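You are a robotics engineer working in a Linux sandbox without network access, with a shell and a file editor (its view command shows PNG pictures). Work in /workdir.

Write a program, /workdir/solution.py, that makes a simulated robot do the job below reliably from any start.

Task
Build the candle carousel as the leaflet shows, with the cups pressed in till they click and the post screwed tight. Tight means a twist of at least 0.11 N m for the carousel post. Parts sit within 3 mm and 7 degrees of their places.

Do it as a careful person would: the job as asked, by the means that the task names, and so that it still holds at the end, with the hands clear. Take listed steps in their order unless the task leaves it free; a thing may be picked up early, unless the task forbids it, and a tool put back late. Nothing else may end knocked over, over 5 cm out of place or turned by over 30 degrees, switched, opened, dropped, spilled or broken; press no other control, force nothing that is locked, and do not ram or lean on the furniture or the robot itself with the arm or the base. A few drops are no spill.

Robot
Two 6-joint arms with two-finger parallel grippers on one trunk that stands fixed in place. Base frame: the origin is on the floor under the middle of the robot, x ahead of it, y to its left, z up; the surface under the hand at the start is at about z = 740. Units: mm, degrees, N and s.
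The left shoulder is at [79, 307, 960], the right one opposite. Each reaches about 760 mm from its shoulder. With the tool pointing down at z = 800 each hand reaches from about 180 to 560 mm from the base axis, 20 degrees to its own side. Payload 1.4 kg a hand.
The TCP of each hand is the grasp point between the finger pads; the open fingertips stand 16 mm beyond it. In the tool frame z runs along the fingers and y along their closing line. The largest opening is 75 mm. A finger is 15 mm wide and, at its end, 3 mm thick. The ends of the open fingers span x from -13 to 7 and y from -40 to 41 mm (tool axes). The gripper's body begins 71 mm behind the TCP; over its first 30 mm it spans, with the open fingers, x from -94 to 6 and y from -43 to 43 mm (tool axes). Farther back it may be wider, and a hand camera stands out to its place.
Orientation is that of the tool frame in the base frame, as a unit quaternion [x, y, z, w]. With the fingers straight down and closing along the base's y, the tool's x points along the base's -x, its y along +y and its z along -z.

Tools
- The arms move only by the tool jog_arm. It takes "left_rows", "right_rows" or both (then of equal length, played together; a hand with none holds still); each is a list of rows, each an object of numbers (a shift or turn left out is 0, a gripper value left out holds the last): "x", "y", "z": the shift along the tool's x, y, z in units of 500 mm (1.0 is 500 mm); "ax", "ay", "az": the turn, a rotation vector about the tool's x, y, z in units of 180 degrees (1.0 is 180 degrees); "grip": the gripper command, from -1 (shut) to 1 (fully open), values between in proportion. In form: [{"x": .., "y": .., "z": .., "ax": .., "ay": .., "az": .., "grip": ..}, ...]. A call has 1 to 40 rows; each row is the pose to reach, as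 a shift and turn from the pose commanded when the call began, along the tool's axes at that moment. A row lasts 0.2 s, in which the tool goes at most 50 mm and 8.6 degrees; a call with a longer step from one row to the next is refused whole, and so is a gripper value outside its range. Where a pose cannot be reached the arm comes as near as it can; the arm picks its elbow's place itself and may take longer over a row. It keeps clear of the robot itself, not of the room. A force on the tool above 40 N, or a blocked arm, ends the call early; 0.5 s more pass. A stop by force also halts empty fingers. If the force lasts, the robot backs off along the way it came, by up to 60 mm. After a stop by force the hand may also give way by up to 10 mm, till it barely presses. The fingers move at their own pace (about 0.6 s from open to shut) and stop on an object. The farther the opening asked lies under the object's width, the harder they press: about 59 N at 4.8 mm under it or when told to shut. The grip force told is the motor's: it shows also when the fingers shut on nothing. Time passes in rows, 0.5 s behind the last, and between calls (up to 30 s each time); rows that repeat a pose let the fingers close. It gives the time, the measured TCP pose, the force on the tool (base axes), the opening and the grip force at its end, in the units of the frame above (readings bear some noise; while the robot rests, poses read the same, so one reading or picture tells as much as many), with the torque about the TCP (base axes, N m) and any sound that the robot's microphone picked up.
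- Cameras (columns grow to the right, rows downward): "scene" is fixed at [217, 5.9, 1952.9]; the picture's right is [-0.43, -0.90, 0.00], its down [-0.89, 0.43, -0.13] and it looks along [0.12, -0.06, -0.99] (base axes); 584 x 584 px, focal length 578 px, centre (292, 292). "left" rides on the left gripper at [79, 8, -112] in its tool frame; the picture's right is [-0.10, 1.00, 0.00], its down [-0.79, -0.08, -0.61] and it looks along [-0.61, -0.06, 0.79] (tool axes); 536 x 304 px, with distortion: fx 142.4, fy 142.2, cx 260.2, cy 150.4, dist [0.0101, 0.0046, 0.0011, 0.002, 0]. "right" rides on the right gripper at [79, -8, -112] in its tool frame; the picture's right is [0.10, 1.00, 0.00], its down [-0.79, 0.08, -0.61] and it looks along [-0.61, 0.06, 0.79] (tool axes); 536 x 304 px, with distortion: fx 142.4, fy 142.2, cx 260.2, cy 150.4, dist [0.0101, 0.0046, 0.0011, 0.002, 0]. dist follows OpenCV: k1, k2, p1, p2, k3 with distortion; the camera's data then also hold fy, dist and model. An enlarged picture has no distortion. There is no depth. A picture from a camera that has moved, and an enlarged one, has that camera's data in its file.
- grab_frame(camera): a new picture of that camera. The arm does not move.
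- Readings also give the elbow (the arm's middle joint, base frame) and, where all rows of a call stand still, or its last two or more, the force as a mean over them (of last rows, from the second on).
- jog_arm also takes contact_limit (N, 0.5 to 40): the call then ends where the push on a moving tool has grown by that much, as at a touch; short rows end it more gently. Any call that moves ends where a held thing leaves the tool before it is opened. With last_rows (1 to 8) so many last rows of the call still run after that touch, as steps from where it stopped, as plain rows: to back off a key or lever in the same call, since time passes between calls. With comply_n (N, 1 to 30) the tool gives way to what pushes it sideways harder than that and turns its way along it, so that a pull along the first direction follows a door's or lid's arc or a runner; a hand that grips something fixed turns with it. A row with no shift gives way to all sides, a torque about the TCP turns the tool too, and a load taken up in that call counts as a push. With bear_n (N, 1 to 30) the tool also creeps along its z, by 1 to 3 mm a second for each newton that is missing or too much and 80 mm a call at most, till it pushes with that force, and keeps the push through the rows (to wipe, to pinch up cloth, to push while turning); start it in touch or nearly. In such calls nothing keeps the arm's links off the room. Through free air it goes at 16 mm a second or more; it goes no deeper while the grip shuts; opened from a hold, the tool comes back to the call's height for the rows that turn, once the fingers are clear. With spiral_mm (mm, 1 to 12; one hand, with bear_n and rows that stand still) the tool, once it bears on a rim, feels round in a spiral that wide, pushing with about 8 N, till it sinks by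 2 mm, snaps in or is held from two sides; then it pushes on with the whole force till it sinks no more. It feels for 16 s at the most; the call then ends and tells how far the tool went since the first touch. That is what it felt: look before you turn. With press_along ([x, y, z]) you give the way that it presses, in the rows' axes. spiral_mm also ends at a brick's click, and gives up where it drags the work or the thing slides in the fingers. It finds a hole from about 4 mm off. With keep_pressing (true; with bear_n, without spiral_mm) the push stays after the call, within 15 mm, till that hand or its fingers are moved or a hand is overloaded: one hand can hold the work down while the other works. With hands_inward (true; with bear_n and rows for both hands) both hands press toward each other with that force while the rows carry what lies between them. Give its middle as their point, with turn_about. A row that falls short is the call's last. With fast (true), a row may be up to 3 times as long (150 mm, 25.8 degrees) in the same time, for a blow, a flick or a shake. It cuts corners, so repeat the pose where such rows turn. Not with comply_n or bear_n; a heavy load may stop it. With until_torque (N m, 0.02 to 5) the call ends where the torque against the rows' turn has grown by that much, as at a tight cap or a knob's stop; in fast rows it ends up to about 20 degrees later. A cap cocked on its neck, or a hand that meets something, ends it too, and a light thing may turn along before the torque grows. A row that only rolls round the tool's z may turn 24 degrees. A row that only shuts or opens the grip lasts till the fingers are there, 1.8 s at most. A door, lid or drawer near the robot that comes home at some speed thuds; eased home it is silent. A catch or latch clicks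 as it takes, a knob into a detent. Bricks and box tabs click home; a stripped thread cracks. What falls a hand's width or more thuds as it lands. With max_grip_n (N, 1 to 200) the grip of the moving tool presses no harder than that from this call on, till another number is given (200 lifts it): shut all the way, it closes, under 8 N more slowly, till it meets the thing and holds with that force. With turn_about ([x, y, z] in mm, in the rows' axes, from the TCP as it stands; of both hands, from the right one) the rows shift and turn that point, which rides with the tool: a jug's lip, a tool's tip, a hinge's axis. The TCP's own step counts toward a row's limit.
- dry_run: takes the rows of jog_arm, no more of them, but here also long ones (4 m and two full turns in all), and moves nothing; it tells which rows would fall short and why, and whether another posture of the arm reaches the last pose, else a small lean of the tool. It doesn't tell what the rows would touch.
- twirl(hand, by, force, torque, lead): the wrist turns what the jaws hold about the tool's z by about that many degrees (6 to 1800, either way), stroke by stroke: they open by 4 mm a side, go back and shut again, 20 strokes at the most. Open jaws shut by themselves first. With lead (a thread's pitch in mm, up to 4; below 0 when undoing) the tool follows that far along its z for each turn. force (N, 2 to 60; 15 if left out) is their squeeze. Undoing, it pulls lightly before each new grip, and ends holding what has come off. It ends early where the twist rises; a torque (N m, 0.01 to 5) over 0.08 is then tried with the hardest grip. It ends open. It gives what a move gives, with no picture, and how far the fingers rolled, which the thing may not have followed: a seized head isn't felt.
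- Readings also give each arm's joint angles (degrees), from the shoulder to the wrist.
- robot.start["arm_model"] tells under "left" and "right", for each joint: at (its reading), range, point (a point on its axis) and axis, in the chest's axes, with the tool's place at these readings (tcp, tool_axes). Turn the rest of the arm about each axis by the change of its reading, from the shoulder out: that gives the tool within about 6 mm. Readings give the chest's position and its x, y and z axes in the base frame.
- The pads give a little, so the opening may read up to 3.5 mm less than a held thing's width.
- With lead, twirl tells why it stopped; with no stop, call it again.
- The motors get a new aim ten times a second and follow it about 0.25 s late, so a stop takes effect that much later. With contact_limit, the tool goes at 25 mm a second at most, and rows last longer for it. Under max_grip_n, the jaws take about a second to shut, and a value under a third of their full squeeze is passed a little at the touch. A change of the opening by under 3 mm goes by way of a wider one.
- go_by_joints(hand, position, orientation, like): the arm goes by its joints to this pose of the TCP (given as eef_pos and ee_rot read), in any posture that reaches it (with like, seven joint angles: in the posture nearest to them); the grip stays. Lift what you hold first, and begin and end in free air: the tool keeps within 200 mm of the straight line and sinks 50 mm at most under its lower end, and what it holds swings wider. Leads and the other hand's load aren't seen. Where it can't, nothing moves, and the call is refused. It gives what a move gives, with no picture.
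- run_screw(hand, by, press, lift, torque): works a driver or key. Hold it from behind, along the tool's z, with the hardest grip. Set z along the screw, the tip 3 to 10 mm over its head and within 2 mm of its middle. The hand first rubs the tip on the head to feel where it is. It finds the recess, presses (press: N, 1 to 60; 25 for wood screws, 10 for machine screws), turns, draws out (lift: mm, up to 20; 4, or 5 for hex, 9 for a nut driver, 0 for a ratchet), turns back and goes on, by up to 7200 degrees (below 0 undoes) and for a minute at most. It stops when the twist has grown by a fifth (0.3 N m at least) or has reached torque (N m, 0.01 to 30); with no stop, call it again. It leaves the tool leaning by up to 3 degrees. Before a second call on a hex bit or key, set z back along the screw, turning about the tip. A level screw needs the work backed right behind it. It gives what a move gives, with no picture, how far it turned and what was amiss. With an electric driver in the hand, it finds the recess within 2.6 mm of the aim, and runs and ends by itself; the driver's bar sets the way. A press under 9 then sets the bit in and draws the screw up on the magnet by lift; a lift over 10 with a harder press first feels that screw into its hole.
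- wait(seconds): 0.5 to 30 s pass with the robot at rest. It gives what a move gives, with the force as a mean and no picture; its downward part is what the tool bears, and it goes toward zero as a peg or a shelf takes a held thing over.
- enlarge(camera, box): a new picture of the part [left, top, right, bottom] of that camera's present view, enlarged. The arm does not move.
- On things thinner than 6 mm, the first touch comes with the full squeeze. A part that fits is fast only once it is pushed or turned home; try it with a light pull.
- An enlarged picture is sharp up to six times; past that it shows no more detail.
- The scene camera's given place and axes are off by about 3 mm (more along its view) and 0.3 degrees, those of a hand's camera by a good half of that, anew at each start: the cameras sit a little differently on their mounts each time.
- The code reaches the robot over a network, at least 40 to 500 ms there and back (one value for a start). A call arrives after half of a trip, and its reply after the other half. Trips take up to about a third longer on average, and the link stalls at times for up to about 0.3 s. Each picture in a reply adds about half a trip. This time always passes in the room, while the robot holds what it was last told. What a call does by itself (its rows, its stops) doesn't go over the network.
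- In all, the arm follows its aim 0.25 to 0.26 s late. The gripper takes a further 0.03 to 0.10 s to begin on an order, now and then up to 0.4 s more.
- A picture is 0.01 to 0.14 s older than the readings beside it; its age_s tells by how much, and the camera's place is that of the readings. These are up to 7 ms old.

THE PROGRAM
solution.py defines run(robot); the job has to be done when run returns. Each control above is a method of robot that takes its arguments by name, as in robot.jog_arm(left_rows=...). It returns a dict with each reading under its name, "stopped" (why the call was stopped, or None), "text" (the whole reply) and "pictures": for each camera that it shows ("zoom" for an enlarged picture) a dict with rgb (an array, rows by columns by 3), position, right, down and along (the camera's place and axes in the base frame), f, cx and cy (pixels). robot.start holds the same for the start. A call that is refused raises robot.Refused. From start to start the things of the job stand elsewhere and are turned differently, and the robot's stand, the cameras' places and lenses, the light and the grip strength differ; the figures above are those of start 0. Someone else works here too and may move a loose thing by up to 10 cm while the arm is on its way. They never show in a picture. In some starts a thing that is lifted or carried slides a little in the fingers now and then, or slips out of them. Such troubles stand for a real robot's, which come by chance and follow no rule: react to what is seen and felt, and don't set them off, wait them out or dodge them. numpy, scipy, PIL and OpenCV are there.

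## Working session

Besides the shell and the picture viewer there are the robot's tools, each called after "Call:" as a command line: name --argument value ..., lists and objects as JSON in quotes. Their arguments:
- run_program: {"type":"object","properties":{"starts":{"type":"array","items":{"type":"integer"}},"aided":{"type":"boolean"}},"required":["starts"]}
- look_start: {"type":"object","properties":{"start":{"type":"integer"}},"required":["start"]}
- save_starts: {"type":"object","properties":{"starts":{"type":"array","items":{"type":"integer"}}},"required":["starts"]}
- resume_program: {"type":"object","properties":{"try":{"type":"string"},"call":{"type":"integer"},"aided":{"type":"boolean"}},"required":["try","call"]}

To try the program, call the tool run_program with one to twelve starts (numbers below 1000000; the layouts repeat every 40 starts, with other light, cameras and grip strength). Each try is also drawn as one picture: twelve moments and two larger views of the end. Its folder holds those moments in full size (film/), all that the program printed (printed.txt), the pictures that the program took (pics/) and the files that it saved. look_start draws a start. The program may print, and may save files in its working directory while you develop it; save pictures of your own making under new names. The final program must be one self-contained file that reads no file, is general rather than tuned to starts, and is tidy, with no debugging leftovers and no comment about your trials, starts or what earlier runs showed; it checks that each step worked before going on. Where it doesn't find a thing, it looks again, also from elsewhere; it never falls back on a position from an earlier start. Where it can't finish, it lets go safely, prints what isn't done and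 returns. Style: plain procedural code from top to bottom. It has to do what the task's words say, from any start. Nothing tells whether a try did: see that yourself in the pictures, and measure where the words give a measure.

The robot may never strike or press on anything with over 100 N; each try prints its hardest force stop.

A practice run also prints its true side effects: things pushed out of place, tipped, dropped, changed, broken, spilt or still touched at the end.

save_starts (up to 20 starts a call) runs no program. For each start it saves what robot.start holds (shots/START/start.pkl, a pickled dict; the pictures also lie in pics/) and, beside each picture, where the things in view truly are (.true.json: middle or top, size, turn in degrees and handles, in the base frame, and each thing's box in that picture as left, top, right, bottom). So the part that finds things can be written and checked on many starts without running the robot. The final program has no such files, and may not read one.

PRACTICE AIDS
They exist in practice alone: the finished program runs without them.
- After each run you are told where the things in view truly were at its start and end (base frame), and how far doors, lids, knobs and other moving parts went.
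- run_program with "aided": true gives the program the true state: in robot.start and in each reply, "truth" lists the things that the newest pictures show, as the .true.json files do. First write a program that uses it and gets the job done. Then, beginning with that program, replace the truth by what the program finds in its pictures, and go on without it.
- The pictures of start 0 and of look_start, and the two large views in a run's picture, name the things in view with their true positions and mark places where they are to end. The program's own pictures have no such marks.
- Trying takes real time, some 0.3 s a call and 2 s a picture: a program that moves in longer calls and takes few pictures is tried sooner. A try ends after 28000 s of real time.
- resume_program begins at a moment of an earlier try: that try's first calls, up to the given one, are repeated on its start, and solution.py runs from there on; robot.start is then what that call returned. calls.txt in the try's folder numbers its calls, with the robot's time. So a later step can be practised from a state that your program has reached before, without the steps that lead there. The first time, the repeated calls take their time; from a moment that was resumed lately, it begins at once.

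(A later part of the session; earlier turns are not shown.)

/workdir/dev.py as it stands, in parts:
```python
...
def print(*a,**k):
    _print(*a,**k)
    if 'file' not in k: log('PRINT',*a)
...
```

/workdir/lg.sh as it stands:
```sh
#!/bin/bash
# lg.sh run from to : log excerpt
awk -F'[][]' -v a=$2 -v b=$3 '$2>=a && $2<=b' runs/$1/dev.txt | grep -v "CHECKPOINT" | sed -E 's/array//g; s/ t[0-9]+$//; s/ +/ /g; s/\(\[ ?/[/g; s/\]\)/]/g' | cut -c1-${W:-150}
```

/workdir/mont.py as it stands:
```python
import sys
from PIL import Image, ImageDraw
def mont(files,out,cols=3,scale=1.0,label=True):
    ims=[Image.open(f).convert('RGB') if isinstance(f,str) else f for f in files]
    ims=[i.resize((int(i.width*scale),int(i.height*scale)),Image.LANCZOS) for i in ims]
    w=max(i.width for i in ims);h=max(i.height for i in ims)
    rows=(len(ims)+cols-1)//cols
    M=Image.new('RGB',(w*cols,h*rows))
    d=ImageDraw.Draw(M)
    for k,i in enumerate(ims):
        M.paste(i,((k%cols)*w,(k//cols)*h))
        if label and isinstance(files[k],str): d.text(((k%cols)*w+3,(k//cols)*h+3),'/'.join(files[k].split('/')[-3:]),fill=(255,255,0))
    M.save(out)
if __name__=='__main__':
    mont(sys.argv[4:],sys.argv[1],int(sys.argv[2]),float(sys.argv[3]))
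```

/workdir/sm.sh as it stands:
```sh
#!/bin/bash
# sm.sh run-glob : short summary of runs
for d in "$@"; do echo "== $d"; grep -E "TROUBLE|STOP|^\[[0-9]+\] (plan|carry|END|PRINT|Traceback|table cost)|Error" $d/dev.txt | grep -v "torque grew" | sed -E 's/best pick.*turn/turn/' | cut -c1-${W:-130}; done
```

```bash
cd /workdir && W=170 ./lg.sh 036_start4 806 850; echo ...;  W=170 ./lg.sh 036_start4 925 960; echo ...; W=170 ./lg.sh 036_start4 990 1033
```

```text
[806] recognise vane pic 806 [ 413. -542. 758.] q 0.98 ([404.3, -539.1, 769.7], [-2., 2., -1.])
[806] plan vane right 67 pick 4 onward 27 finish 27 best pick 2 best finish 21 turn 0.0 tilts 13 12
[809] see vane q 0.85 at [ 373.7 -539.7 765.2] [-2. 3. -0.8] d [ 1.5 -1.6 -0.6] rot 0.7
[812] see vane q 0.92 at [ 374.4 -539.2 764.1] [-1.6 2.8 -0.8] d [ 0.7 0.5 -1.1] rot 0.5
[816] load vane q 0.89 first 0.89 change [ 0.9 0.1 -0.2 0.2 -0.3 -0.4] w 14.6
[816] seat costs [29.]
[816] route 120 6
[817] TEXT jog_arm heard: thud
[818] TROUBLE forced drop of vane at [ 492. -319. 953.] tilt 14
[818] TROUBLE the right arm was stopped: the held thing left the tool 
[821] recognise vane pic 821 [ 495. -287. 762.] q 0.17 ([525. , -272.2, 771.2], [16., -12., -15.])
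[823] recognise vane pic 823 [ 495. -287. 762.] q 0.27 ([518.8, -303.6, 751.3], [168., 15., 6.])
[825] recognise vane pic 825 [ 495. -287. 762.] q 0.29 ([602. , -274.2, 748. ], [134., -3., -78.])
[827] recognise vane pic 827 [ 495. -287. 762.] q 0.92 ([556.4, -282. , 753.2], [84., 3., 126.])
[829] recognise vane pic 829 [ 556. -282. 753.] q 0.93 ([557.7, -277.5, 751. ], [84., 3., 127.])
[829] plan vane right 80 pick 10 onward 196 finish inf best pick 10 best finish 21 turn 0 tilts 21 148
[832] see vane q 0.99 at [ 551.5 -308.5 754.3] [ 84. 2.4 126.5] d [ 1.1 0.2 -1.5] rot 0.8
[835] see vane q 0.98 at [ 551.3 -308.5 753.9] [ 84. 2.3 126.5] d [-0.1 -0. -0.5] rot 0.1
[839] load vane q 0.90 first 0.90 change [-1. -0.3 -1.1 -1.9 -1.5 0.5] w 14.8
[839] seat costs [inf]
[839] table cost 172.0 [ 402.42 -211.34 758.5 ] 100.0 144.0
[841] load vane q 0.99 first 0.99 change [-0.1 0. 0.2 0.7 0.1 -0.4] w 14.8
[849] recognise vane pic 849 [ 400. -180. 751.] q 0.94 ([397.7, -179.2, 751. ], [101., 7., 145.])
[849] plan vane right 86 pick 58 onward 110 finish inf best pick 3 best finish 21 turn 0 tilts 48 168
...
[925] see vane q 0.99 at [ 375.9 -598.2 745.6] [-93. -4.5 -75.6] d [-0.8 -0.9 -0.4] rot 0.5
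[929] load vane q 0.95 first 0.73 change [ 0.9 0.1 1.2 2.1 11. -2.8] w 14.8
[929] seat costs [inf]
[929] table cost 80.0 [268.34 166.07 746.2 ] -20.0 77.0
[929] route 120 7
[930] TEXT jog_arm heard: thud
[931] TROUBLE forced drop of vane at [ 581. -395. 891.] tilt 67
[931] TROUBLE the right arm was stopped: the held thing left the tool 
[934] recognise vane pic 934 [ 594. -423. 760.] q 0.21 ([578.5, -439. , 752.8], [29., 9., 11.])
[936] recognise vane pic 936 [ 594. -423. 760.] q 0.32 ([611. , -406. , 765.5], [-2., -17., -71.])
[938] recognise vane pic 938 [ 594. -423. 760.] q 0.97 ([538.2, -432.6, 751.4], [136., -5., -76.])
[940] recognise vane pic 940 [ 538. -433. 751.] q 0.97 ([536.6, -433.1, 749. ], [136., -4., -75.])
[940] plan vane right 7 pick 15 onward 62 finish 62 best pick 8 best finish 21 turn 105.0 tilts 38 38
[944] see hub q 0.67 at [298.8 -24.9 940.3] [-158.5 -0.2 -0.1] d [-0.6 1.5 -0.9] rot 4.1
[947] see hub q 0.83 at [298.5 -24.4 940.4] [-158.1 -0.2 -0.1] d [-0.3 0.5 0.1] rot 0.4
[955] see hub q 0.80 at [298.8 -24.4 940.4] [-63.6 -0.1 -0.1] d [ 0.2 -0.1 -0. ] rot 0.5
[955] plan vane right 7 pick 16 onward 51 finish 51 best pick 9 best finish 20 turn 0.0 tilts 38 38
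[959] see vane q 0.98 at [ 564.2 -454.9 745.1] [135.2 -3. -75.6] d [ 1.3 -3.2 -0.5] rot 1.0
...
[990] see hub q 0.78 at [298.9 -24.7 940.4] [-62.2 0.2 0. ] d [-0. -0. 0.1] rot 0.1
[991] see vane q 1.00 at [283.4 3.6 941.9] [117.9 3. -0.5] d [-0.2 -0.7 1.1] rot 1.9
[991] sits vane q 1.00 [0.21 0.47 1.39] tilt 3.2
[992] see hub q 0.78 at [298.9 -24.7 940.3] [-62.8 0.2 0. ] d [ 0. 0. -0.] rot 0.5
[993] see vane q 0.92 at [316.3 2.5 941.7] [57.9 3.3 0.6] d [-0.2 -0.4 1. ] rot 1.8
[993] sits vane q 0.92 [ 0.25 -0.01 1.27] tilt 3.4
[994] see hub q 0.75 at [298.9 -24.7 940.3] [-62.9 0.2 0. ] d [ 0. -0. -0.1] rot 0.2
[995] see vane q 1.00 at [281.6 -52.2 940.5] [-122.2 4.8 -1.3] d [ 0.5 -0.1 -0. ] rot 1.4
[995] sits vane q 1.00 [0.53 0.45 0.26] tilt 4.8
[996] see hub q 0.76 at [298.9 -24.7 940.4] [-63.2 0.2 0. ] d [-0. -0. 0.1] rot 0.3
[997] see vane q 1.00 at [313.8 -53.5 940.9] [-62. 5.3 -0.3] d [0.2 0.4 0.4] rot 1.3
[997] sits vane q 1.00 [0.47 0.34 0.71] tilt 5.1
[998] see hub q 0.76 at [298.9 -24.6 940.4] [-63.7 0.2 0. ] d [0. 0. 0.] rot 0.4
[999] see vane q 0.95 at [330.8 -26.6 941.7] [-2. 4.5 1.2] d [-0.7 0.2 1. ] rot 1.9
[999] sits vane q 0.95 [-0.05 0.13 1.34] tilt 4.6
[1000] see cup q 0.63 at [276.9 35.8 765.9] [50.4 0. 0. ] d [-0.1 0.5 0.4] rot 0.2
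[1001] see candle q 0.43 at [274.1 31.5 767.9] [-39.6 0.1 -0.1] d [-2.7 -4.3 -0. ] rot 0.1
[1001] sits candle q 0.43 [-5.05 -0.62 -0. ] tilt 0.1
[1003] see cup q 0.00 at [276.9 35.8 765.9] [50.4 0. 0. ] d [0. 0. 0.] rot 0.0
[1006] see cup q 0.89 at [272.2 33.8 768.1] [50.5 0. 0. ] d [-4.6 -1.9 2.2] rot 0.1
[1007] see candle q 0.98 at [273.1 34.6 769.8] [-39.6 0.5 -0.3] d [ 0.9 0.8 -0.3] rot 0.6
[1007] sits candle q 0.98 [ 1.15 -0.2 -0.32] tilt 0.6
[1008] see cup q 0.91 at [235.2 -45. 768.8] [-100. -0. -0.1] d [-0.2 1.1 0.8] rot 0.2
[1009] see candle q 1.00 at [234.9 -45.8 770.8] [-174.8 -0.4 -0.4] d [-0.3 -0.8 0. ] rot 0.5
[1009] sits candle q 1.00 [ 0.88 -0.19 -0. ] tilt 0.5
[1010] see cup q 0.90 at [314.2 -81.1 769.3] [19.9 0.1 0. ] d [-0.9 0.6 0.5] rot 0.1
[1011] see candle q 0.00 at [314.2 -81.1 771.3] [154.9 -0.1 0. ] d [0. 0. 0.] rot 0.0
[1011] sits candle q 0.00 [-0. 0. 0.] tilt 0.0
[1014] see cup q 0.00 at [314.2 -81.1 769.3] [19.9 0. 0. ] d [0. 0. 0.] rot 0.1
[1017] see cup q 0.00 at [314.2 -81.1 769.3] [19.9 0. 0. ] d [0. 0. 0.] rot 0.1
[1020] see cup q 0.00 at [314.2 -81.1 769.3] [19.9 0. 0. ] d [0. 0. 0.] rot 0.1
[1022] recognise candle pic 1022 [314. -81. 777.] q 0.96 ([325.3, -73.9, 777. ], [131., -0., 0.])
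[1024] recognise candle pic 1024 [325. -74. 777.] q 0.31 ([299.8, -79.3, 770. ], [-9., 90., 15.])
[1027] recognise candle pic 1027 [325. -74. 777.] q 0.97 ([241.2, -55.4, 777.1], [-51., -0., -0.])
[1030] recognise candle pic 1030 [241. -55. 777.] q 0.89 ([248.5, -32.9, 777.1], [-63., 0., -1.])
[1030] TROUBLE a candle does not sit well 
[1032] recognise candle pic 1032 [249. -33. 777.] q 0.97 ([253.6, -26.1, 777.1], [-88., 0., -0.])
[1032] TROUBLE no way was found to take the candle to its place 
```

```bash
cd /workdir && ls runs/036_start4/film runs/036_start4/*.png 2>/dev/null | head -30; grep -n "vane rack" runs/036_start4/dev.txt | cut -c1-200 | head; ls runs/036_start4/ | grep -v cp
```

```text
runs/036_start4/film.png

runs/036_start4/film:
00_0s.png
01_53s.png
02_113s.png
03_191s.png
04_295s.png
05_482s.png
06_751s.png
07_939s.png
08_1160s.png
09_1444s.png
10_1782s.png
11_2151s.png
36:[50] recognise vane rack pic 43 [ 370. -421.  765.] q 0.92 (array([ 377.2, -409.1,  749.7]), array([89., -1., -0.])) t202
37:[50] recognise vane rack pic 46 [ 382. -342.  765.] q 0.58 (array([ 381.7, -385.1,  760.2]), array([89., -1.,  0.])) t202
38:[50] recognise vane rack pic 44 [ 371. -339.  765.] q 0.95 (array([ 376.9, -409.4,  750.6]), array([88.,  0., -1.])) t203
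39:[50] recognise vane rack pic 47 [ 383. -305.  765.] q 0.48 (array([ 381.5, -384.7,  758.4]), array([88., -2.,  0.])) t203
93:[63] THING vane rack [ 376.9 -409.4  750.6] [88.  0. -1.]  
calls.txt
dev.txt
film
film.png
moves.pkl
ov
pics
printed.txt
solution.py
```

```bash
cd /workdir && ls runs/036_start4/ov | grep -E "^(1011|1014|1017|1020|1022|1027|0827|0938|0821|0934)" ; python mont.py /tmp/m.png 3 0.9 $(ls runs/036_start4/ov/*.png | grep -E "/(1010|1011|1014|1017|1022|1027|0827|0938|0934)_")
```

```text
0821.pkl
0821_303_vane.png
0827.pkl
0827_306_vane.png
0934.pkl
0934_337_vane.png
0938.pkl
0938_339_vane.png
1011.pkl
1011_376_candle.png
1014.pkl
1014_377_cup.png
1017.pkl
1017_378_cup.png
1020.pkl
1020_379_cup.png
1022.pkl
1022_380_candle.png
1027.pkl
1027_382_candle.png
```

View /tmp/m.png

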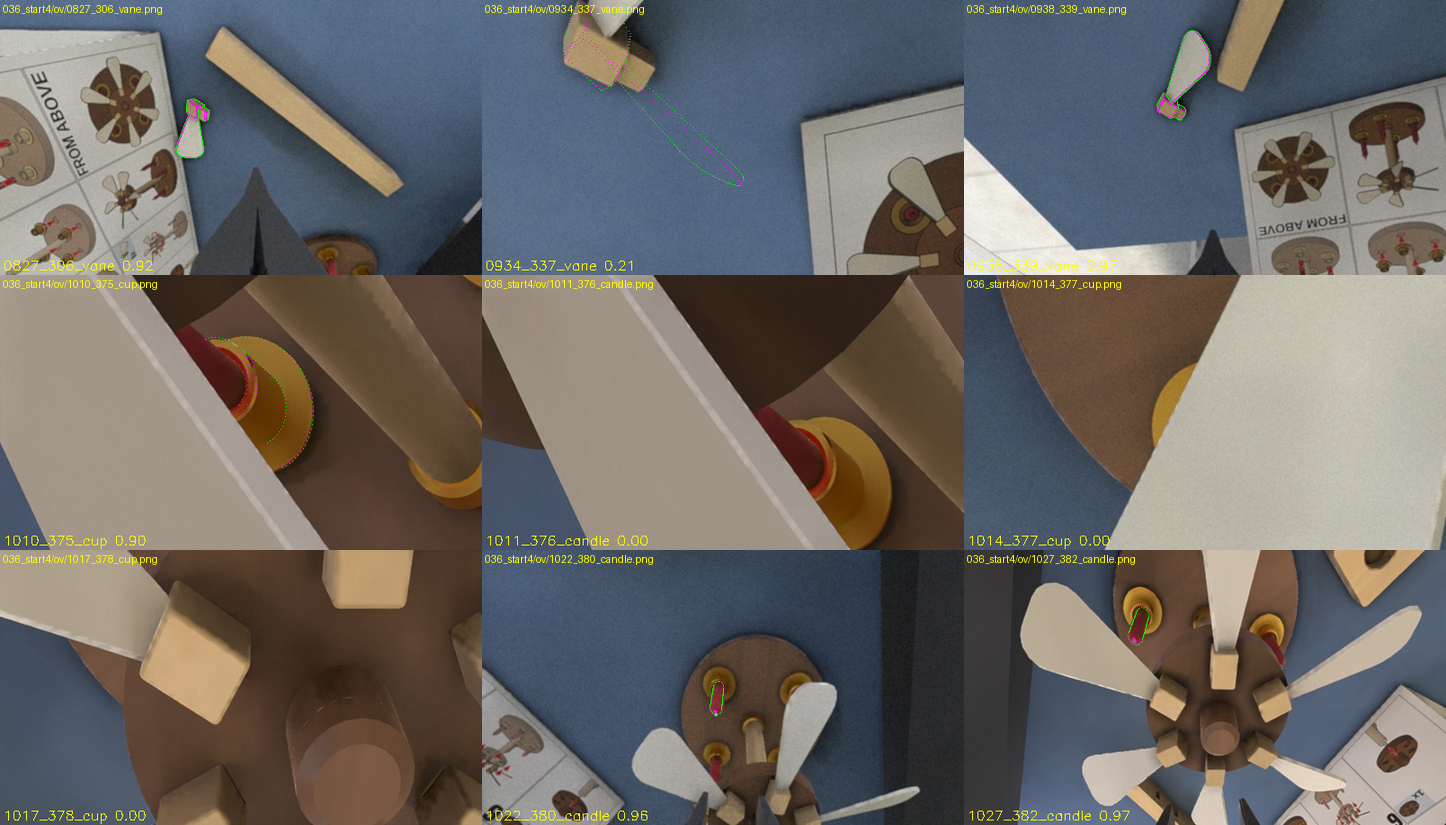

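View /workdir/runs/036_start4/film.png

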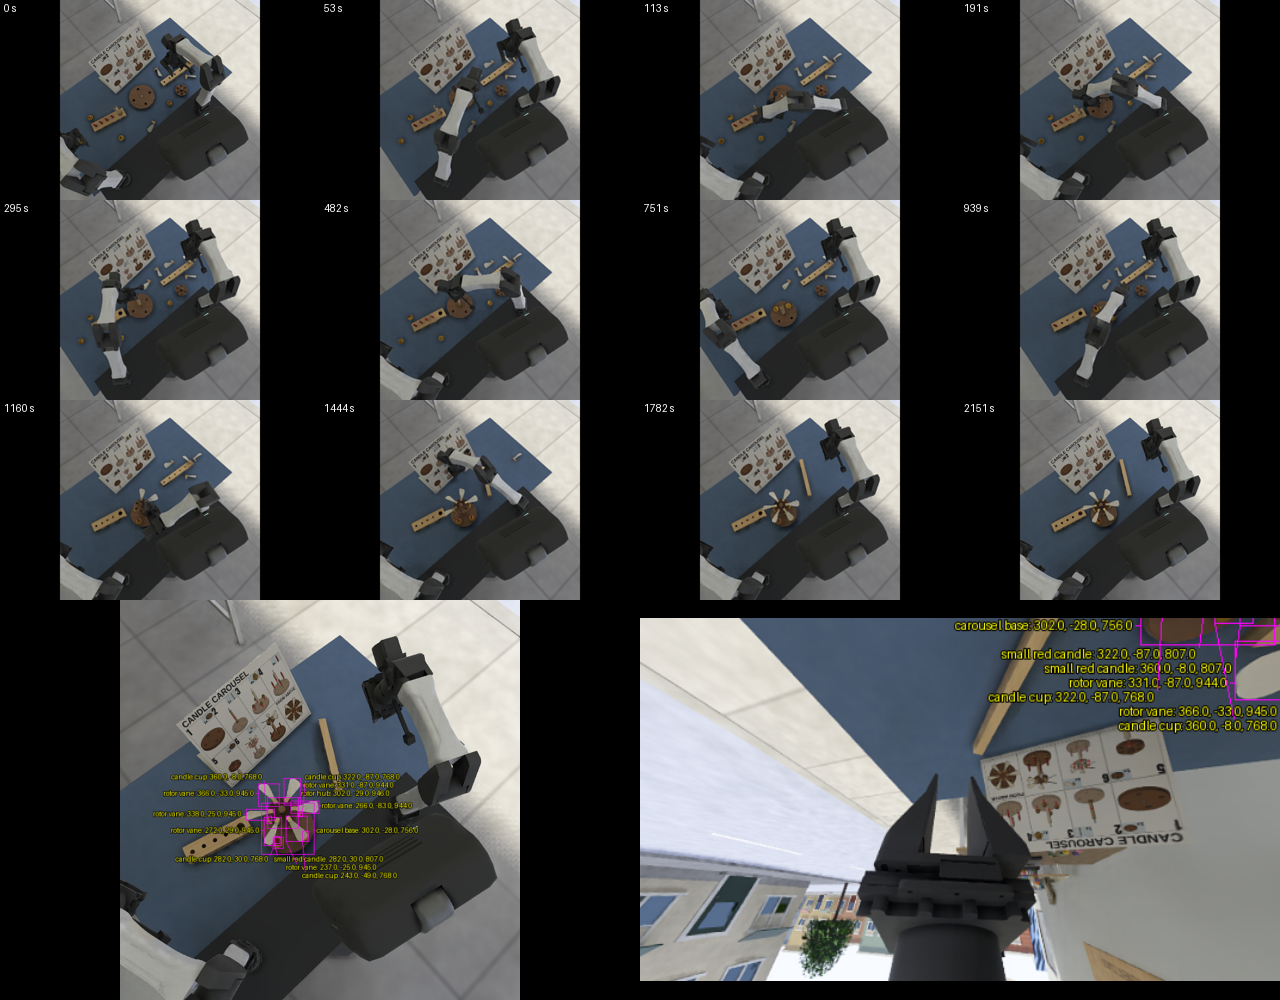

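```bash
cd /workdir && ls runs/036_start4/pics | sed -n '1,3p;$p'; grep -n "" runs/036_start4/calls.txt | sed -n '806,822p' | cut -c1-220; python mont.py /tmp/m.png 3 0.9 $(ls runs/036_start4/ov/*.png | grep -E "/(0806|0809|0812|0816|0821|0823|0825|0740|0757)_")
```

```text
000_left.json
000_left.png
000_right.json
998_zoom.png
806:806 1391.5 s enlarge
807:807 1393.2 s jog_arm
808:808 1398.0 s jog_arm
809:809 1398.2 s enlarge
810:810 1399.6 s jog_arm
811:811 1401.1 s jog_arm
812:812 1401.2 s enlarge
813:813 1402.6 s jog_arm
814:814 1403.7 s jog_arm
815:815 1405.6 s jog_arm
816:816 1405.7 s enlarge
817:817 1411.1 s jog_arm
818:818 1412.1 s jog_arm
819:819 1414.8 s wait
820:820 1418.5 s jog_arm
821:821 1418.7 s enlarge
822:822 1425.7 s jog_arm
```

View /tmp/m.png

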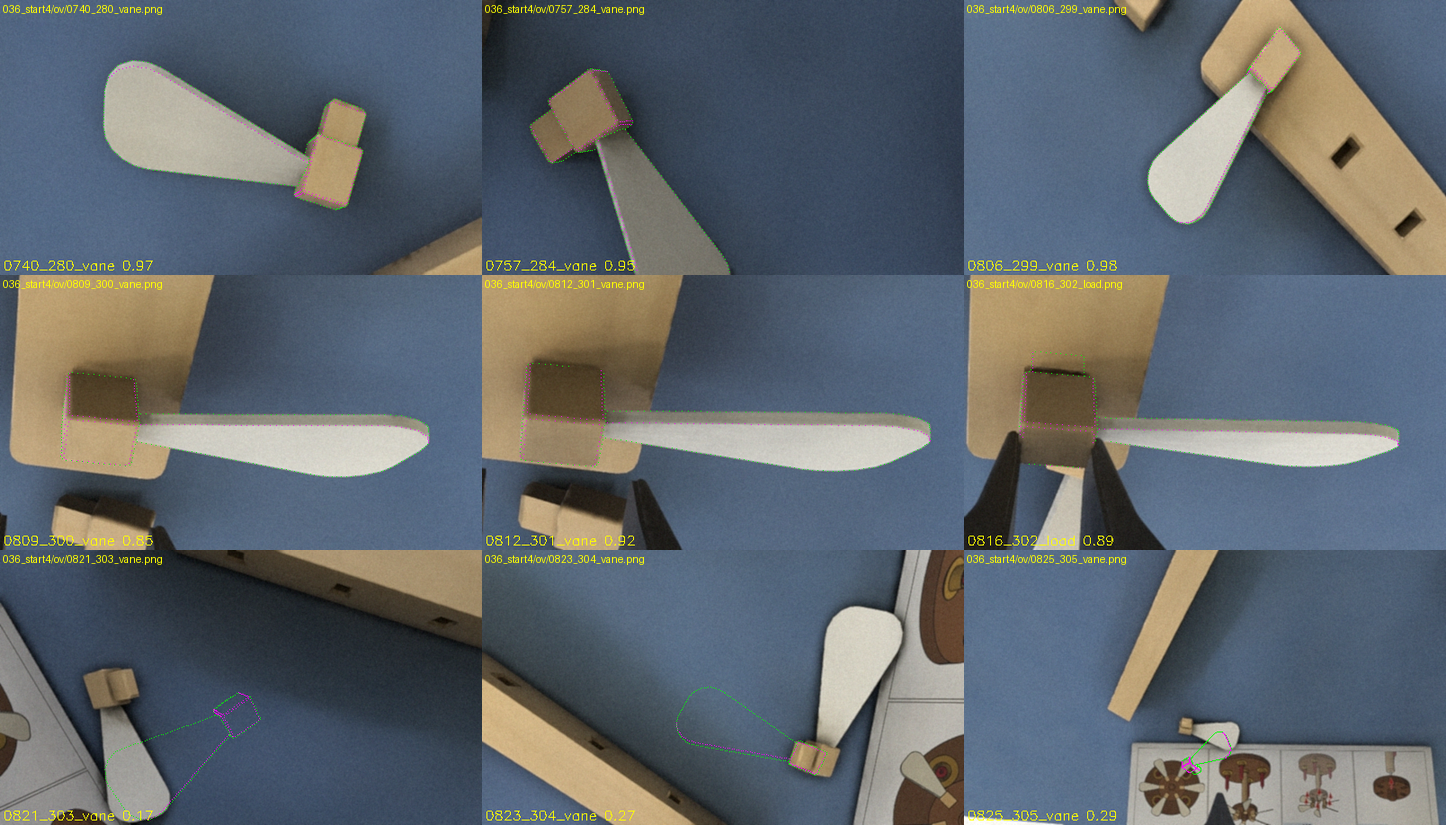

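```bash
cd /workdir && W=150 ./lg.sh 036_start15 1030 1075; echo; W=120 ./sm.sh runs/036_start15 | sed -n '1,200p' | awk -F'[][]' '$2>780 && $2<1060' | cut -c1-120
```

```text
[1032] height by readings -2.8
[1032] pushed candle 4.0 gap 2.7 height -2.8 clicks 0 [-0.8, 1.5, 1.8]
[1036] see cup q 0.85 at [342. -21.1 766.5] [39.8 0.1 -0. ] d [-0.4 0.5 0.4] rot 0.0
[1037] see candle q 0.93 at [341.6 -20.7 767.9] [84.6 0.5 0. ] d [-0.4 0.4 -0.7] rot 0.5
[1037] sits candle q 0.93 [-0.08 0.55 -0.66] tilt 0.4
[1039] see candle q 0.46 at [334.6 187.7 747.1] [-79.2 0.7 -0.1] d [-0.2 -0.9 -0. ] rot 0.1
[1041] recognise candle rack pic 1041 [337. 179. 753.] q 0.77 ([335.1, 175.9, 753.3], [-79., 1., -1.])
[1043] see candle q 0.65 at [334.6 183.7 747.6] [-79.4 1.9 -2. ] d [ 1.5 -2. 0. ] rot 1.7
[1043] plan candle left 6 pick 1 onward 2 finish 2 best pick 0 best finish 0 turn 0.0 tilts 7 10
[1046] see candle q 0.28 at [328.7 188.3 747.5] [-79.4 2.1 -1.4] d [-5.9 4.6 -0.1] rot 0.6
[1046] TROUBLE the candle is not where it was seen 
[1049] see candle q 0.70 at [331.7 185.4 747.6] [-79.4 2.2 -2.9] d [-2.9 1.6 -0. ] rot 0.9
[1049] plan candle left 6 pick 1 onward 2 finish 2 best pick 1 best finish 0 turn 0.0 tilts 6 10
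[1052] see candle q 0.25 at [327. 189.4 747.5] [-79.4 2.4 -2.5] d [-4.7 4. -0.1] rot 0.5
[1052] TROUBLE the candle is not where it was seen 
[1055] see candle q 0.44 at [333. 185. 747.6] [-79.4 2.5 -3.5] d [ 1.3 -0.4 0. ] rot 0.7
[1057] recognise candle rack pic 1057 [335. 176. 753.] q 0.78 ([334.8, 175.3, 753.2], [-79., 1., -1.])
[1059] see candle q 0.69 at [334.3 184.3 747.5] [-79.4 3.4 -2.5] d [ 2.8 -0.5 -0. ] rot 1.3
[1061] see candle q 1.00 at [325.1 226.2 747.9] [-79.4 0.5 -0.8] d [-0.5 1.7 -0. ] rot 0.1
[1061] plan candle left 6 pick 1 onward 2 finish 2 best pick 0 best finish 0 turn 0.0 tilts 9 10
[1064] see candle q 0.97 at [326.7 225.4 746.5] [-80.2 -0.2 0.1] d [ 1.6 -0.8 -1.4] rot 1.4
[1067] see candle q 0.99 at [327.2 223.4 745.3] [-79.6 -0.5 0.6] d [ 0.5 -2. -1.2] rot 0.8
[1072] load candle q 0.98 first 0.98 change [ 0.1 -0. 0.5 -0.1 1. 0.1] w 11.3
[1072] seat costs [21. 74. 3.]
[1072] route 120 4
[1074] load candle q 0.98 first 0.98 change [ 0. 0. 0. 0.1 0.1 -0.1] w 11.3
[1075] see cup q 0.83 at [ 313.7 -106.3 766.9] [-49.9 -0.1 -0.1] d [ 1.6 -2.5 -0. ] rot 0.1

[783] plan cup left 4 pick 44 onward 7 finish 7 turn 0.0 tilts 11 10
[875] TROUBLE no way was found to take the cup to its place 
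[878] TROUBLE no way was found to take the cup to its place 
[881] TROUBLE no way was found to take the cup to its place 
[894] plan cup left 24 pick 75 onward 142 finish inf turn 0 tilts 30 150
[902] TROUBLE something is in the way of the left hand 
[907] plan cup left 24 pick 75 onward 142 finish inf turn 0 tilts 30 150
[915] TROUBLE something is in the way of the left hand 
[920] plan cup left 24 pick 89 onward 142 finish inf turn 0 tilts 30 150
[928] TROUBLE something is in the way of the left hand 
[944] plan cup left 3 pick 17 onward 9 finish 9 turn 0.0 tilts 21 20
[973] plan candle left 5 pick 0 onward 0 finish 0 turn 0.0 tilts 1 0
[986] TROUBLE forced drop of candle at [338. -24. 814.] tilt 1
[986] TROUBLE the left arm was stopped: the held thing left the tool 
[1003] plan candle left 5 pick 10 onward 0 finish 0 turn 0.0 tilts 0 0
[1043] plan candle left 6 pick 1 onward 2 finish 2 turn 0.0 tilts 7 10
[1046] TROUBLE the candle is not where it was seen 
[1049] plan candle left 6 pick 1 onward 2 finish 2 turn 0.0 tilts 6 10
[1052] TROUBLE the candle is not where it was seen 
```

```bash
cd /workdir && W=150 ./lg.sh 036_start7 660 690;  echo; W=150 ./lg.sh 036_start7 868 910
```

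```text
[660] see hub q 0.85 at [366.7 -58.9 941.9] [-46. 0. -0.2] d [-1.1 1.3 1. ] rot 1.9
[661] see vane q 0.98 at [398.3 -51.2 941.5] [13.7 5.1 0.4] d [-0.2 -0.2 -0.6] rot 0.6
[661] sits vane q 0.98 [ 0.48 -0.17 -0.34] tilt 4.9
[663] recognise vane pic 663 [ 422. -514. 743.] q 1.00 ([418.5, -518.2, 749.5], [172., -4., -75.])
[663] plan vane right 12 pick 24 onward 88 finish 164 best pick 24 best finish 20 turn 0 tilts 4 75
[666] see vane q 0.98 at [ 450.8 -516.9 745.8] [171.8 -4. -75.5] d [ 0.1 0.9 -0.1] rot 0.2
[669] see vane q 0.97 at [ 450.9 -517.3 745.3] [171.7 -4.1 -75.5] d [ 0.1 -0.4 -0.4] rot 0.1
[671] TROUBLE something is in the way of the right hand 
[676] recognise vane pic 676 [ 419. -518. 749.] q 1.00 ([418.3, -516.4, 749.9], [172., -4., -76.])
[676] plan vane right 13 pick 30 onward 88 finish 198 best pick 27 best finish 20 turn 0 tilts 8 82
[679] see vane q 0.94 at [ 451.4 -517.5 745.1] [171.8 -4. -75.4] d [ 0.8 -1.8 -1. ] rot 0.4
[682] see vane q 0.96 at [ 451.4 -517.3 745. ] [171.8 -4. -75.3] d [ 0.1 0.2 -0.1] rot 0.1
[684] TROUBLE something is in the way of the right hand 
[689] recognise vane pic 689 [ 639. -436. 748.] q 0.97 ([637.5, -436.1, 748.3], [-39., -4., -76.])
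[689] plan vane right 54 pick 42 onward 87 finish inf best pick 28 best finish 20 turn 0 tilts 10 85

[870] recognise vane pic 870 [ 419. -518. 749.] q 0.98 ([418.2, -516.8, 749.5], [172., -4., -76.])
[870] plan vane right 14 pick 29 onward 96 finish inf best pick 25 best finish 20 turn 0 tilts 15 90
[873] see vane q 0.96 at [ 451.8 -516.6 745.1] [171.9 -4.1 -75.2] d [ 1.3 -0.3 -0.8] rot 0.5
[876] see vane q 0.95 at [ 451.3 -517.1 744.7] [171.9 -4.1 -75.2] d [-0.5 -0.5 -0.5] rot 0.0
[878] TROUBLE something is in the way of the right hand 
[883] recognise vane pic 883 [ 419. -518. 748.] q 0.99 ([418. , -516.1, 749.8], [172., -4., -76.])
[883] plan vane right 11 pick 27 onward 105 finish 200 best pick 27 best finish 20 turn 0 tilts 9 67
[886] see vane q 0.98 at [ 450.7 -515.6 746.3] [171.9 -3.9 -75.7] d [ 0.5 -0. 0.2] rot 0.2
[889] see vane q 0.98 at [ 451.3 -515.5 746.1] [171.9 -3.9 -75.7] d [ 0.6 0.1 -0.2] rot 0.0
[891] TROUBLE something is in the way of the right hand 
[896] recognise vane pic 896 [ 419. -516. 750.] q 0.99 ([418.4, -516. , 749.9], [172., -4., -76.])
[896] plan vane right 12 pick 31 onward 105 finish inf best pick 31 best finish 20 turn 0 tilts 4 75
[899] see vane q 0.98 at [ 451.9 -516.6 745.6] [171.8 -3.9 -75.4] d [ 1.3 -1.1 -0.8] rot 0.2
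[902] see vane q 0.97 at [ 451.7 -515.7 745.4] [172. -4.1 -75.4] d [-0.3 0.9 -0.2] rot 0.2
[904] TROUBLE something is in the way of the right hand 
[909] recognise vane pic 909 [ 419. -516. 749.] q 0.99 ([418.5, -515.4, 749.8], [172., -4., -76.])
[909] plan vane right 101 pick 33 onward 109 finish inf best pick 33 best finish 20 turn 0 tilts 20 78
```

```bash
cd /workdir && python mont.py /tmp/m.png 3 0.9 $(ls runs/036_start7/ov/*.png | grep -E "/(0663|0669|0676)_") $(ls runs/036_start15/ov/*.png | grep -E "/(1039|1043|1046|1052|1059|1041)_"); python - <<'E'
import pickle,numpy as np
np.set_printoptions(precision=2,suppress=True,linewidth=170)
exec(open('/workdir/off.py').read())
r=pickle.load(open('/workdir/runs/036_start7/moves.pkl','rb'))
for h,q0,q1,s0,s1,q,c,n in r:
    if 667<=c<=672 or 682<=c<=685: print(c,h,n,'want',q1-q0,'miss',q-q1)
E
cat off.py
```

```text
667 right 2 want [-0.05  0.66  0.46 -0.51 -0.18 -0.23] miss [0.05 0.24 0.04 0.21 0.08 0.03]
668 right 3 want [-0.12  0.75  2.01 -3.26 -0.07 -0.09] miss [ 0.02  0.25 -0.81  0.66 -0.13 -0.11]
670 right 4 want [-0.08  0.96  1.88 -2.86  0.2   0.11] miss [-0.12 -1.66 -0.28  1.26 -0.6  -0.21]
671 right 2 want [0. 0. 0. 0. 0. 0.] miss [-0.1 -0.3  0.3 -0.1 -0.4 -0.1]
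683 right 4 want [ 0.04  1.44  1.12 -2.16  0.2   0.23] miss [ 0.06 -1.24 -1.22  2.26 -0.1  -0.13]
684 right 2 want [0. 0. 0. 0. 0. 0.] miss [ 0.  -0.1 -0.6  0.5 -0.1 -0.1]
"""offline harness: loads the sources without run()"""
import glob,pickle,json,time,os,sys
for _f in sorted(glob.glob('/workdir/src/[0-9]*.py')): exec(compile(open(_f).read(),_f,'exec'))
np.set_printoptions(precision=2,suppress=True,linewidth=170)
class Fake:
    def __init__(s,start): s.start=start
def set_joints(hand,q):
    q=q-state[hand]['offsets'];state['reading']=dict(state['reading']);state['reading'][hand+'_joint angles']=np.insert(q,2,0);state['reading'][hand+'_eef_pos']=tool_at(hand,q)[:3,3]
def fake_start(n):
    set_up(Fake(pickle.load(open(f'/workdir/shots/{n}/start.pkl','rb'))))
    for h in HANDS: set_joints(h,joints_for(h, shift(300, 390 * SIDE[h], 1060) @ pointing(20 * SIDE[h], 20)))
def load_checkpoint(f):
    s,t,start=pickle.load(open(f,'rb'));state.clear();state.update(s,robot=Fake(start));things[:]=t;[state[h].setdefault('barred',[]) for h in HANDS];state.setdefault('step',None)
def load_pic(run,i,set_things=True):
    p=pickle.load(open(f'{run}/ov/{i:04d}.pkl','rb'));L=sorted(glob.glob(f'{run}/ov/*.pkl'));k=L.index(f'{run}/ov/{i:04d}.pkl')-len(L);rgb=cv2.imread(sorted(glob.glob(f'{run}/pics/*_zoom.png'),key=lambda f:int(os.path.basename(f).split('_')[0]))[k])[...,::-1].copy()
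    state['table tone',p['cam']]=p['tone'];p['rgb']=rgb;p['hidden']=cv2.imdecode(p['hidden'],0);p['shares']=colour_shares(p['cam'],rgb)
    p['lab']=cv2.GaussianBlur(cv2.cvtColor(rgb.astype(np.float32)/255,cv2.COLOR_RGB2Lab),(0,0),0.8)
    if set_things: things.clear();[add_thing(*t) for t in p['things']]
    return p
from PIL import Image
from mont import mont
def draw(picture,items,k=1,around=()):
    im=cv2.resize(picture['rgb'],None,fx=k,fy=k,interpolation=cv2.INTER_CUBIC)
    for model,pose in items:
        index,outline,_=visible_edges(model,pose,picture,around)
        for (u,v),o in zip(project(picture,put(pose,model['point'][index]))*k,outline): im[int(v),int(u)]=(0,255,0) if o else (255,0,255)
    return Image.fromarray(im)
def euler(T): return Rotation.from_matrix(T[:3,:3]).as_euler('ZYX',degrees=True)
def log(*a): print(*a)
```

View /tmp/m.png

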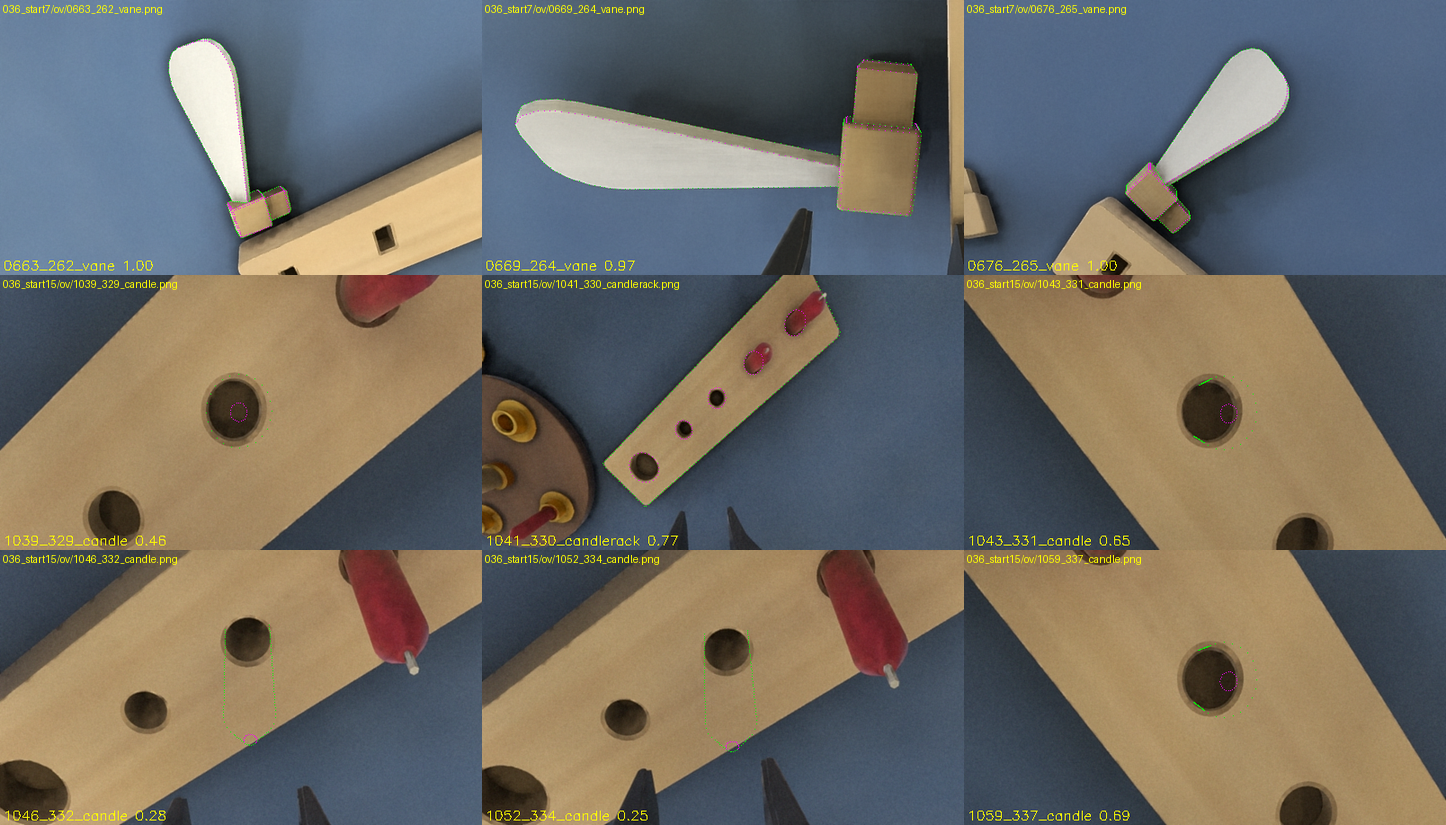

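```bash
cd /workdir && W=110 ./sm.sh runs/036_start1 | head -40; W=150 ./lg.sh 036_start1 405 425
```

```text
== runs/036_start1
[77] carry right [532.03 -93.11] [500. -60.] 169.99999999999997
[100] plan post left 31 pick 10 onward 30 finish 30 turn 0.0 tilts 29 30
[114] TROUBLE forced drop of post at [504. -62. 836.] tilt 1
[114] TROUBLE the left arm was stopped: the held thing left the tool 
[198] TROUBLE a post was not found 
[295] TROUBLE a post was not found 
[349] plan post left 29 pick 47 onward 35 finish 35 turn 0.0 tilts 29 60
[372] TROUBLE the post does not show between the fingers 
[374] table cost 49.0 [380. -60. 740.] -120.0 0.0
[378] TROUBLE something is in the way of the left hand 
[380] table cost 30.0 [380. -60. 740.] 30.0 0.0
[402] plan post left 26 pick 4 onward 75 finish 223 turn 0 tilts 3 90
[413] table cost 50.0 [448.59 108.59 751.5 ] 135.0 90.0
[421] STOP jog_arm stopped in row 1 (left hand): the force on the tool passed its limit at 40 N (the readings 
[424] plan post right 29 pick 24 onward 29 finish 29 turn 0.0 tilts 28 60
[440] TROUBLE the base is not where it was seen 
[738] TROUBLE the post does not get tight 
[767] plan cup left 3 pick 8 onward 9 finish 9 turn 0.0 tilts 20 20
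[794] plan cup left 5 pick 0 onward 5 finish 5 turn 0.0 tilts 1 0
[826] plan cup left 17 pick 43 onward 44 finish 57 turn 0 tilts 42 42
[854] plan cup left 9 pick 39 onward 44 finish inf turn 0 tilts 40 40
[866] table cost 19.0 [300.    81.41 753.3 ] -35.0 46.0
[875] plan cup right 2 pick 5 onward 13 finish 13 turn 0.0 tilts 15 30
[905] plan candle left 5 pick 3 onward 2 finish 2 turn 0.0 tilts 0 0
[938] plan candle left 5 pick 3 onward 3 finish 3 turn 0.0 tilts 1 0
[972] plan candle left 3 pick 6 onward 13 finish 13 turn 0.0 tilts 20 20
[1010] plan candle left 21 pick 9 onward 12 finish 12 turn 0.0 tilts 30 30
[1024] TROUBLE forced drop of candle at [547. 285. 802.] tilt 11
[1024] TROUBLE the left arm was stopped: the held thing left the tool 
[1027] plan candle left 21 pick 10 onward 12 finish 12 turn 0.0 tilts 29 30
[1062] plan hub right 7 pick 7 onward 10 finish 10 turn 0.0 tilts 20 20
[1099] plan vane right 60 pick 37 onward 40 finish 40 turn -30.0 tilts 36 40
[1113] plan vane right 60 pick 37 onward 31 finish 31 turn 0.0 tilts 36 40
[1145] plan vane right 58 pick 13 onward 51 finish 51 turn 60.0 tilts 21 55
[1161] plan vane right 58 pick 13 onward 50 finish 50 turn 15.0 tilts 21 55
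[1178] plan vane right 58 pick 13 onward 41 finish 41 turn 0.0 tilts 21 55
[1207] plan vane right 61 pick 54 onward 38 finish 38 turn 60.0 tilts 44 32
[1222] plan vane right 61 pick 54 onward 42 finish 42 turn 135.0 tilts 44 32
[1238] plan vane right 61 pick 54 onward 39 finish 39 turn 45.0 tilts 44 32
[406] see post q 0.99 at [ 264.5 -116.2 773.8] [-47.7 76.2 -89.5] d [-2.7 -2.8 5.3] rot 2.0
[409] see post q 0.99 at [ 264.9 -116.3 775. ] [-50.2 75.9 -92. ] d [ 0.4 -0.1 1.2] rot 0.7
[413] load post q 0.99 first 0.99 change [-0.4 0.2 0.8 0.1 -0.1 0.3] w 18.5
[413] seat costs [242.]
[413] table cost 50.0 [448.59 108.59 751.5 ] 135.0 90.0
[415] load post q 0.87 first 0.87 change [-0.3 -0.1 0.4 0. -0.3 0. ] w 18.5
[421] STOP jog_arm stopped in row 1 (left hand): the force on the tool passed its limit at 40 N (the readings are from after the stop); the commanded 
[421] TEXT jog_arm stops so far: 1, the hardest at 40 N | stopped in row 1 (left hand): the force on the tool passed its limit at 40 N (the readings a
[422] TEXT jog_arm stops so far: 1, the hardest at 40 N
[423] TEXT jog_arm stops so far: 1, the hardest at 40 N
[424] recognise post pic 424 [379. 40. 752.] q 0.98 ([359. , 55.4, 749.9], [132., 65., -85.])
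[424] plan post right 29 pick 24 onward 29 finish 29 best pick 3 best finish 10 turn 0.0 tilts 28 60
[425] TEXT jog_arm stops so far: 1, the hardest at 40 N
```

```bash
cd /workdir && W=110 ./sm.sh runs/036_start14 | awk -F'[][]' '$2>860' | head -50; W=110 ./sm.sh runs/036_start17 | awk -F'[][]' '$2>1040' | head -50
```

```text
[866] plan vane right 86 pick 75 onward 103 finish inf turn 0 tilts 48 168
[878] table cost 82.0 [ 291.13 -234.74  759.1 ] 20.0 131.0
[880] TROUBLE forced drop of vane at [ 575. -257.  814.] tilt 150
[880] TROUBLE the right arm was stopped: the held thing left the tool 
[883] plan vane right 75 pick 12 onward 195 finish inf turn 0 tilts 21 110
[889] TROUBLE something is in the way of the right hand 
[894] plan vane right 100 pick 1 onward 79 finish inf turn 0 tilts 5 77
[904] table cost 58.0 [ 379.52 -352.23  748.2 ] 80.0 77.0
[913] plan vane right 58 pick 8 onward 41 finish 41 turn 0.0 tilts 21 55
[951] TROUBLE something is in the way of the right hand 
[961] TROUBLE something is in the way of the right hand 
[968] plan vane right 16 pick 20 onward 105 finish inf turn 0 tilts 30 105
[980] table cost 84.0 [398.18  76.06 758.1 ] 40.0 125.0
[991] plan vane left 58 pick 8 onward 52 finish 52 turn -30.0 tilts 20 55
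[1006] plan vane left 58 pick 9 onward 42 finish 42 turn 0.0 tilts 20 55
[1043] TROUBLE something is in the way of the right hand 
[1048] plan vane right 18 pick 112 onward 101 finish inf turn 0 tilts 44 120
[1056] TROUBLE something is in the way of the right hand 
[1061] plan vane right 76 pick 20 onward 204 finish inf turn 0 tilts 29 118
[1072] table cost 180.0 [ 354.07 -397.76  758.5 ] 40.0 144.0
[1081] plan vane right 86 pick 60 onward 109 finish inf turn 0 tilts 48 168
[1091] table cost 136.0 [ 357.91 -303.72  764.1 ] 40.0 131.0
[1100] plan vane right 59 pick 22 onward 46 finish 46 turn -75.0 tilts 29 48
[1114] plan vane right 59 pick 26 onward 35 finish 35 turn 0.0 tilts 29 48
[1146] plan vane right 18 pick 118 onward 105 finish inf turn 0 tilts 44 120
[1156] table cost 80.0 [ 300.21 -454.35  756.1 ] -60.0 125.0
[1165] plan vane right 7 pick 18 onward 50 finish 50 turn 0.0 tilts 39 38
[1228] PRINT The carousel is built.
[1228] END real 3539 s cpu 324 s rss 473
[1052] plan vane left 58 pick 10 onward 57 finish 57 turn -165.0 tilts 21 55
[1066] plan vane left 58 pick 15 onward 54 finish 54 turn 135.0 tilts 21 55
[1081] TROUBLE no way was found to take the vane to its place 
[1085] plan vane right 57 pick 8 onward 99 finish inf turn 0 tilts 13 62
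[1099] table cost 73.0 [ 298.92 -124.39  746.2 ] 40.0 77.0
[1101] TROUBLE forced drop of vane at [ 413. -182.  832.] tilt 71
[1101] TROUBLE the right arm was stopped: the held thing left the tool 
[1110] plan vane right 8 pick 5 onward 102 finish inf turn 0 tilts 12 45
[1122] table cost 76.0 [ 291.85 -115.71  746.2 ] 20.0 77.0
[1131] plan vane left 59 pick 17 onward 50 finish 50 turn 75.0 tilts 28 48
[1148] plan vane left 58 pick 10 onward 41 finish 41 turn 0.0 tilts 21 55
[1181] plan vane left 58 pick 16 onward 52 finish 52 turn 60.0 tilts 21 55
[1196] plan vane left 59 pick 19 onward 35 finish 35 turn 0.0 tilts 28 48
[1228] plan vane right 80 pick 6 onward 216 finish inf turn 0 tilts 8 148
[1238] table cost 191.0 [ 354.07 -277.76  758.5 ] 40.0 144.0
[1247] plan vane left 86 pick 65 onward 128 finish inf turn 0 tilts 47 168
[1251] TROUBLE the vane is not where it was seen 
[1255] plan vane left 86 pick 68 onward 128 finish inf turn 0 tilts 48 168
[1259] TROUBLE the vane is not where it was seen 
[1263] plan vane left 86 pick 67 onward 128 finish inf turn 0 tilts 47 168
[1267] TROUBLE the vane is not where it was seen 
[1271] plan vane left 86 pick 58 onward 128 finish inf turn 0 tilts 47 168
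[1275] TROUBLE the vane is not where it was seen 
[1279] plan vane left 86 pick 60 onward 128 finish inf turn 0 tilts 47 168
[1283] TROUBLE the vane is not where it was seen 
[1287] plan vane left 86 pick 59 onward 128 finish inf turn 0 tilts 48 168
[1291] TROUBLE the vane is not where it was seen 
[1295] plan vane left 86 pick 64 onward 128 finish inf turn 0 tilts 47 168
[1299] TROUBLE the vane is not where it was seen 
[1303] plan vane left 86 pick 63 onward 128 finish inf turn 0 tilts 47 168
[1307] TROUBLE the vane is not where it was seen 
[1311] plan vane right 21 pick 21 onward 178 finish inf turn 0 tilts 35 180
[1321] table cost 156.0 [288.41   7.27 759.1 ] -20.0 131.0
[1331] plan vane left 7 pick 21 onward 62 finish 62 turn 120.0 tilts 39 38
[1347] plan vane left 7 pick 26 onward 59 finish 59 turn 60.0 tilts 39 38
[1363] plan vane left 8 pick 17 onward 66 finish 66 turn 0.0 tilts 32 45
[1373] table cost 74.0 [328.34 366.07 746.2 ] -20.0 77.0
[1421] PRINT The carousel is built.
[1421] END real 4136 s cpu 295 s rss 447
```

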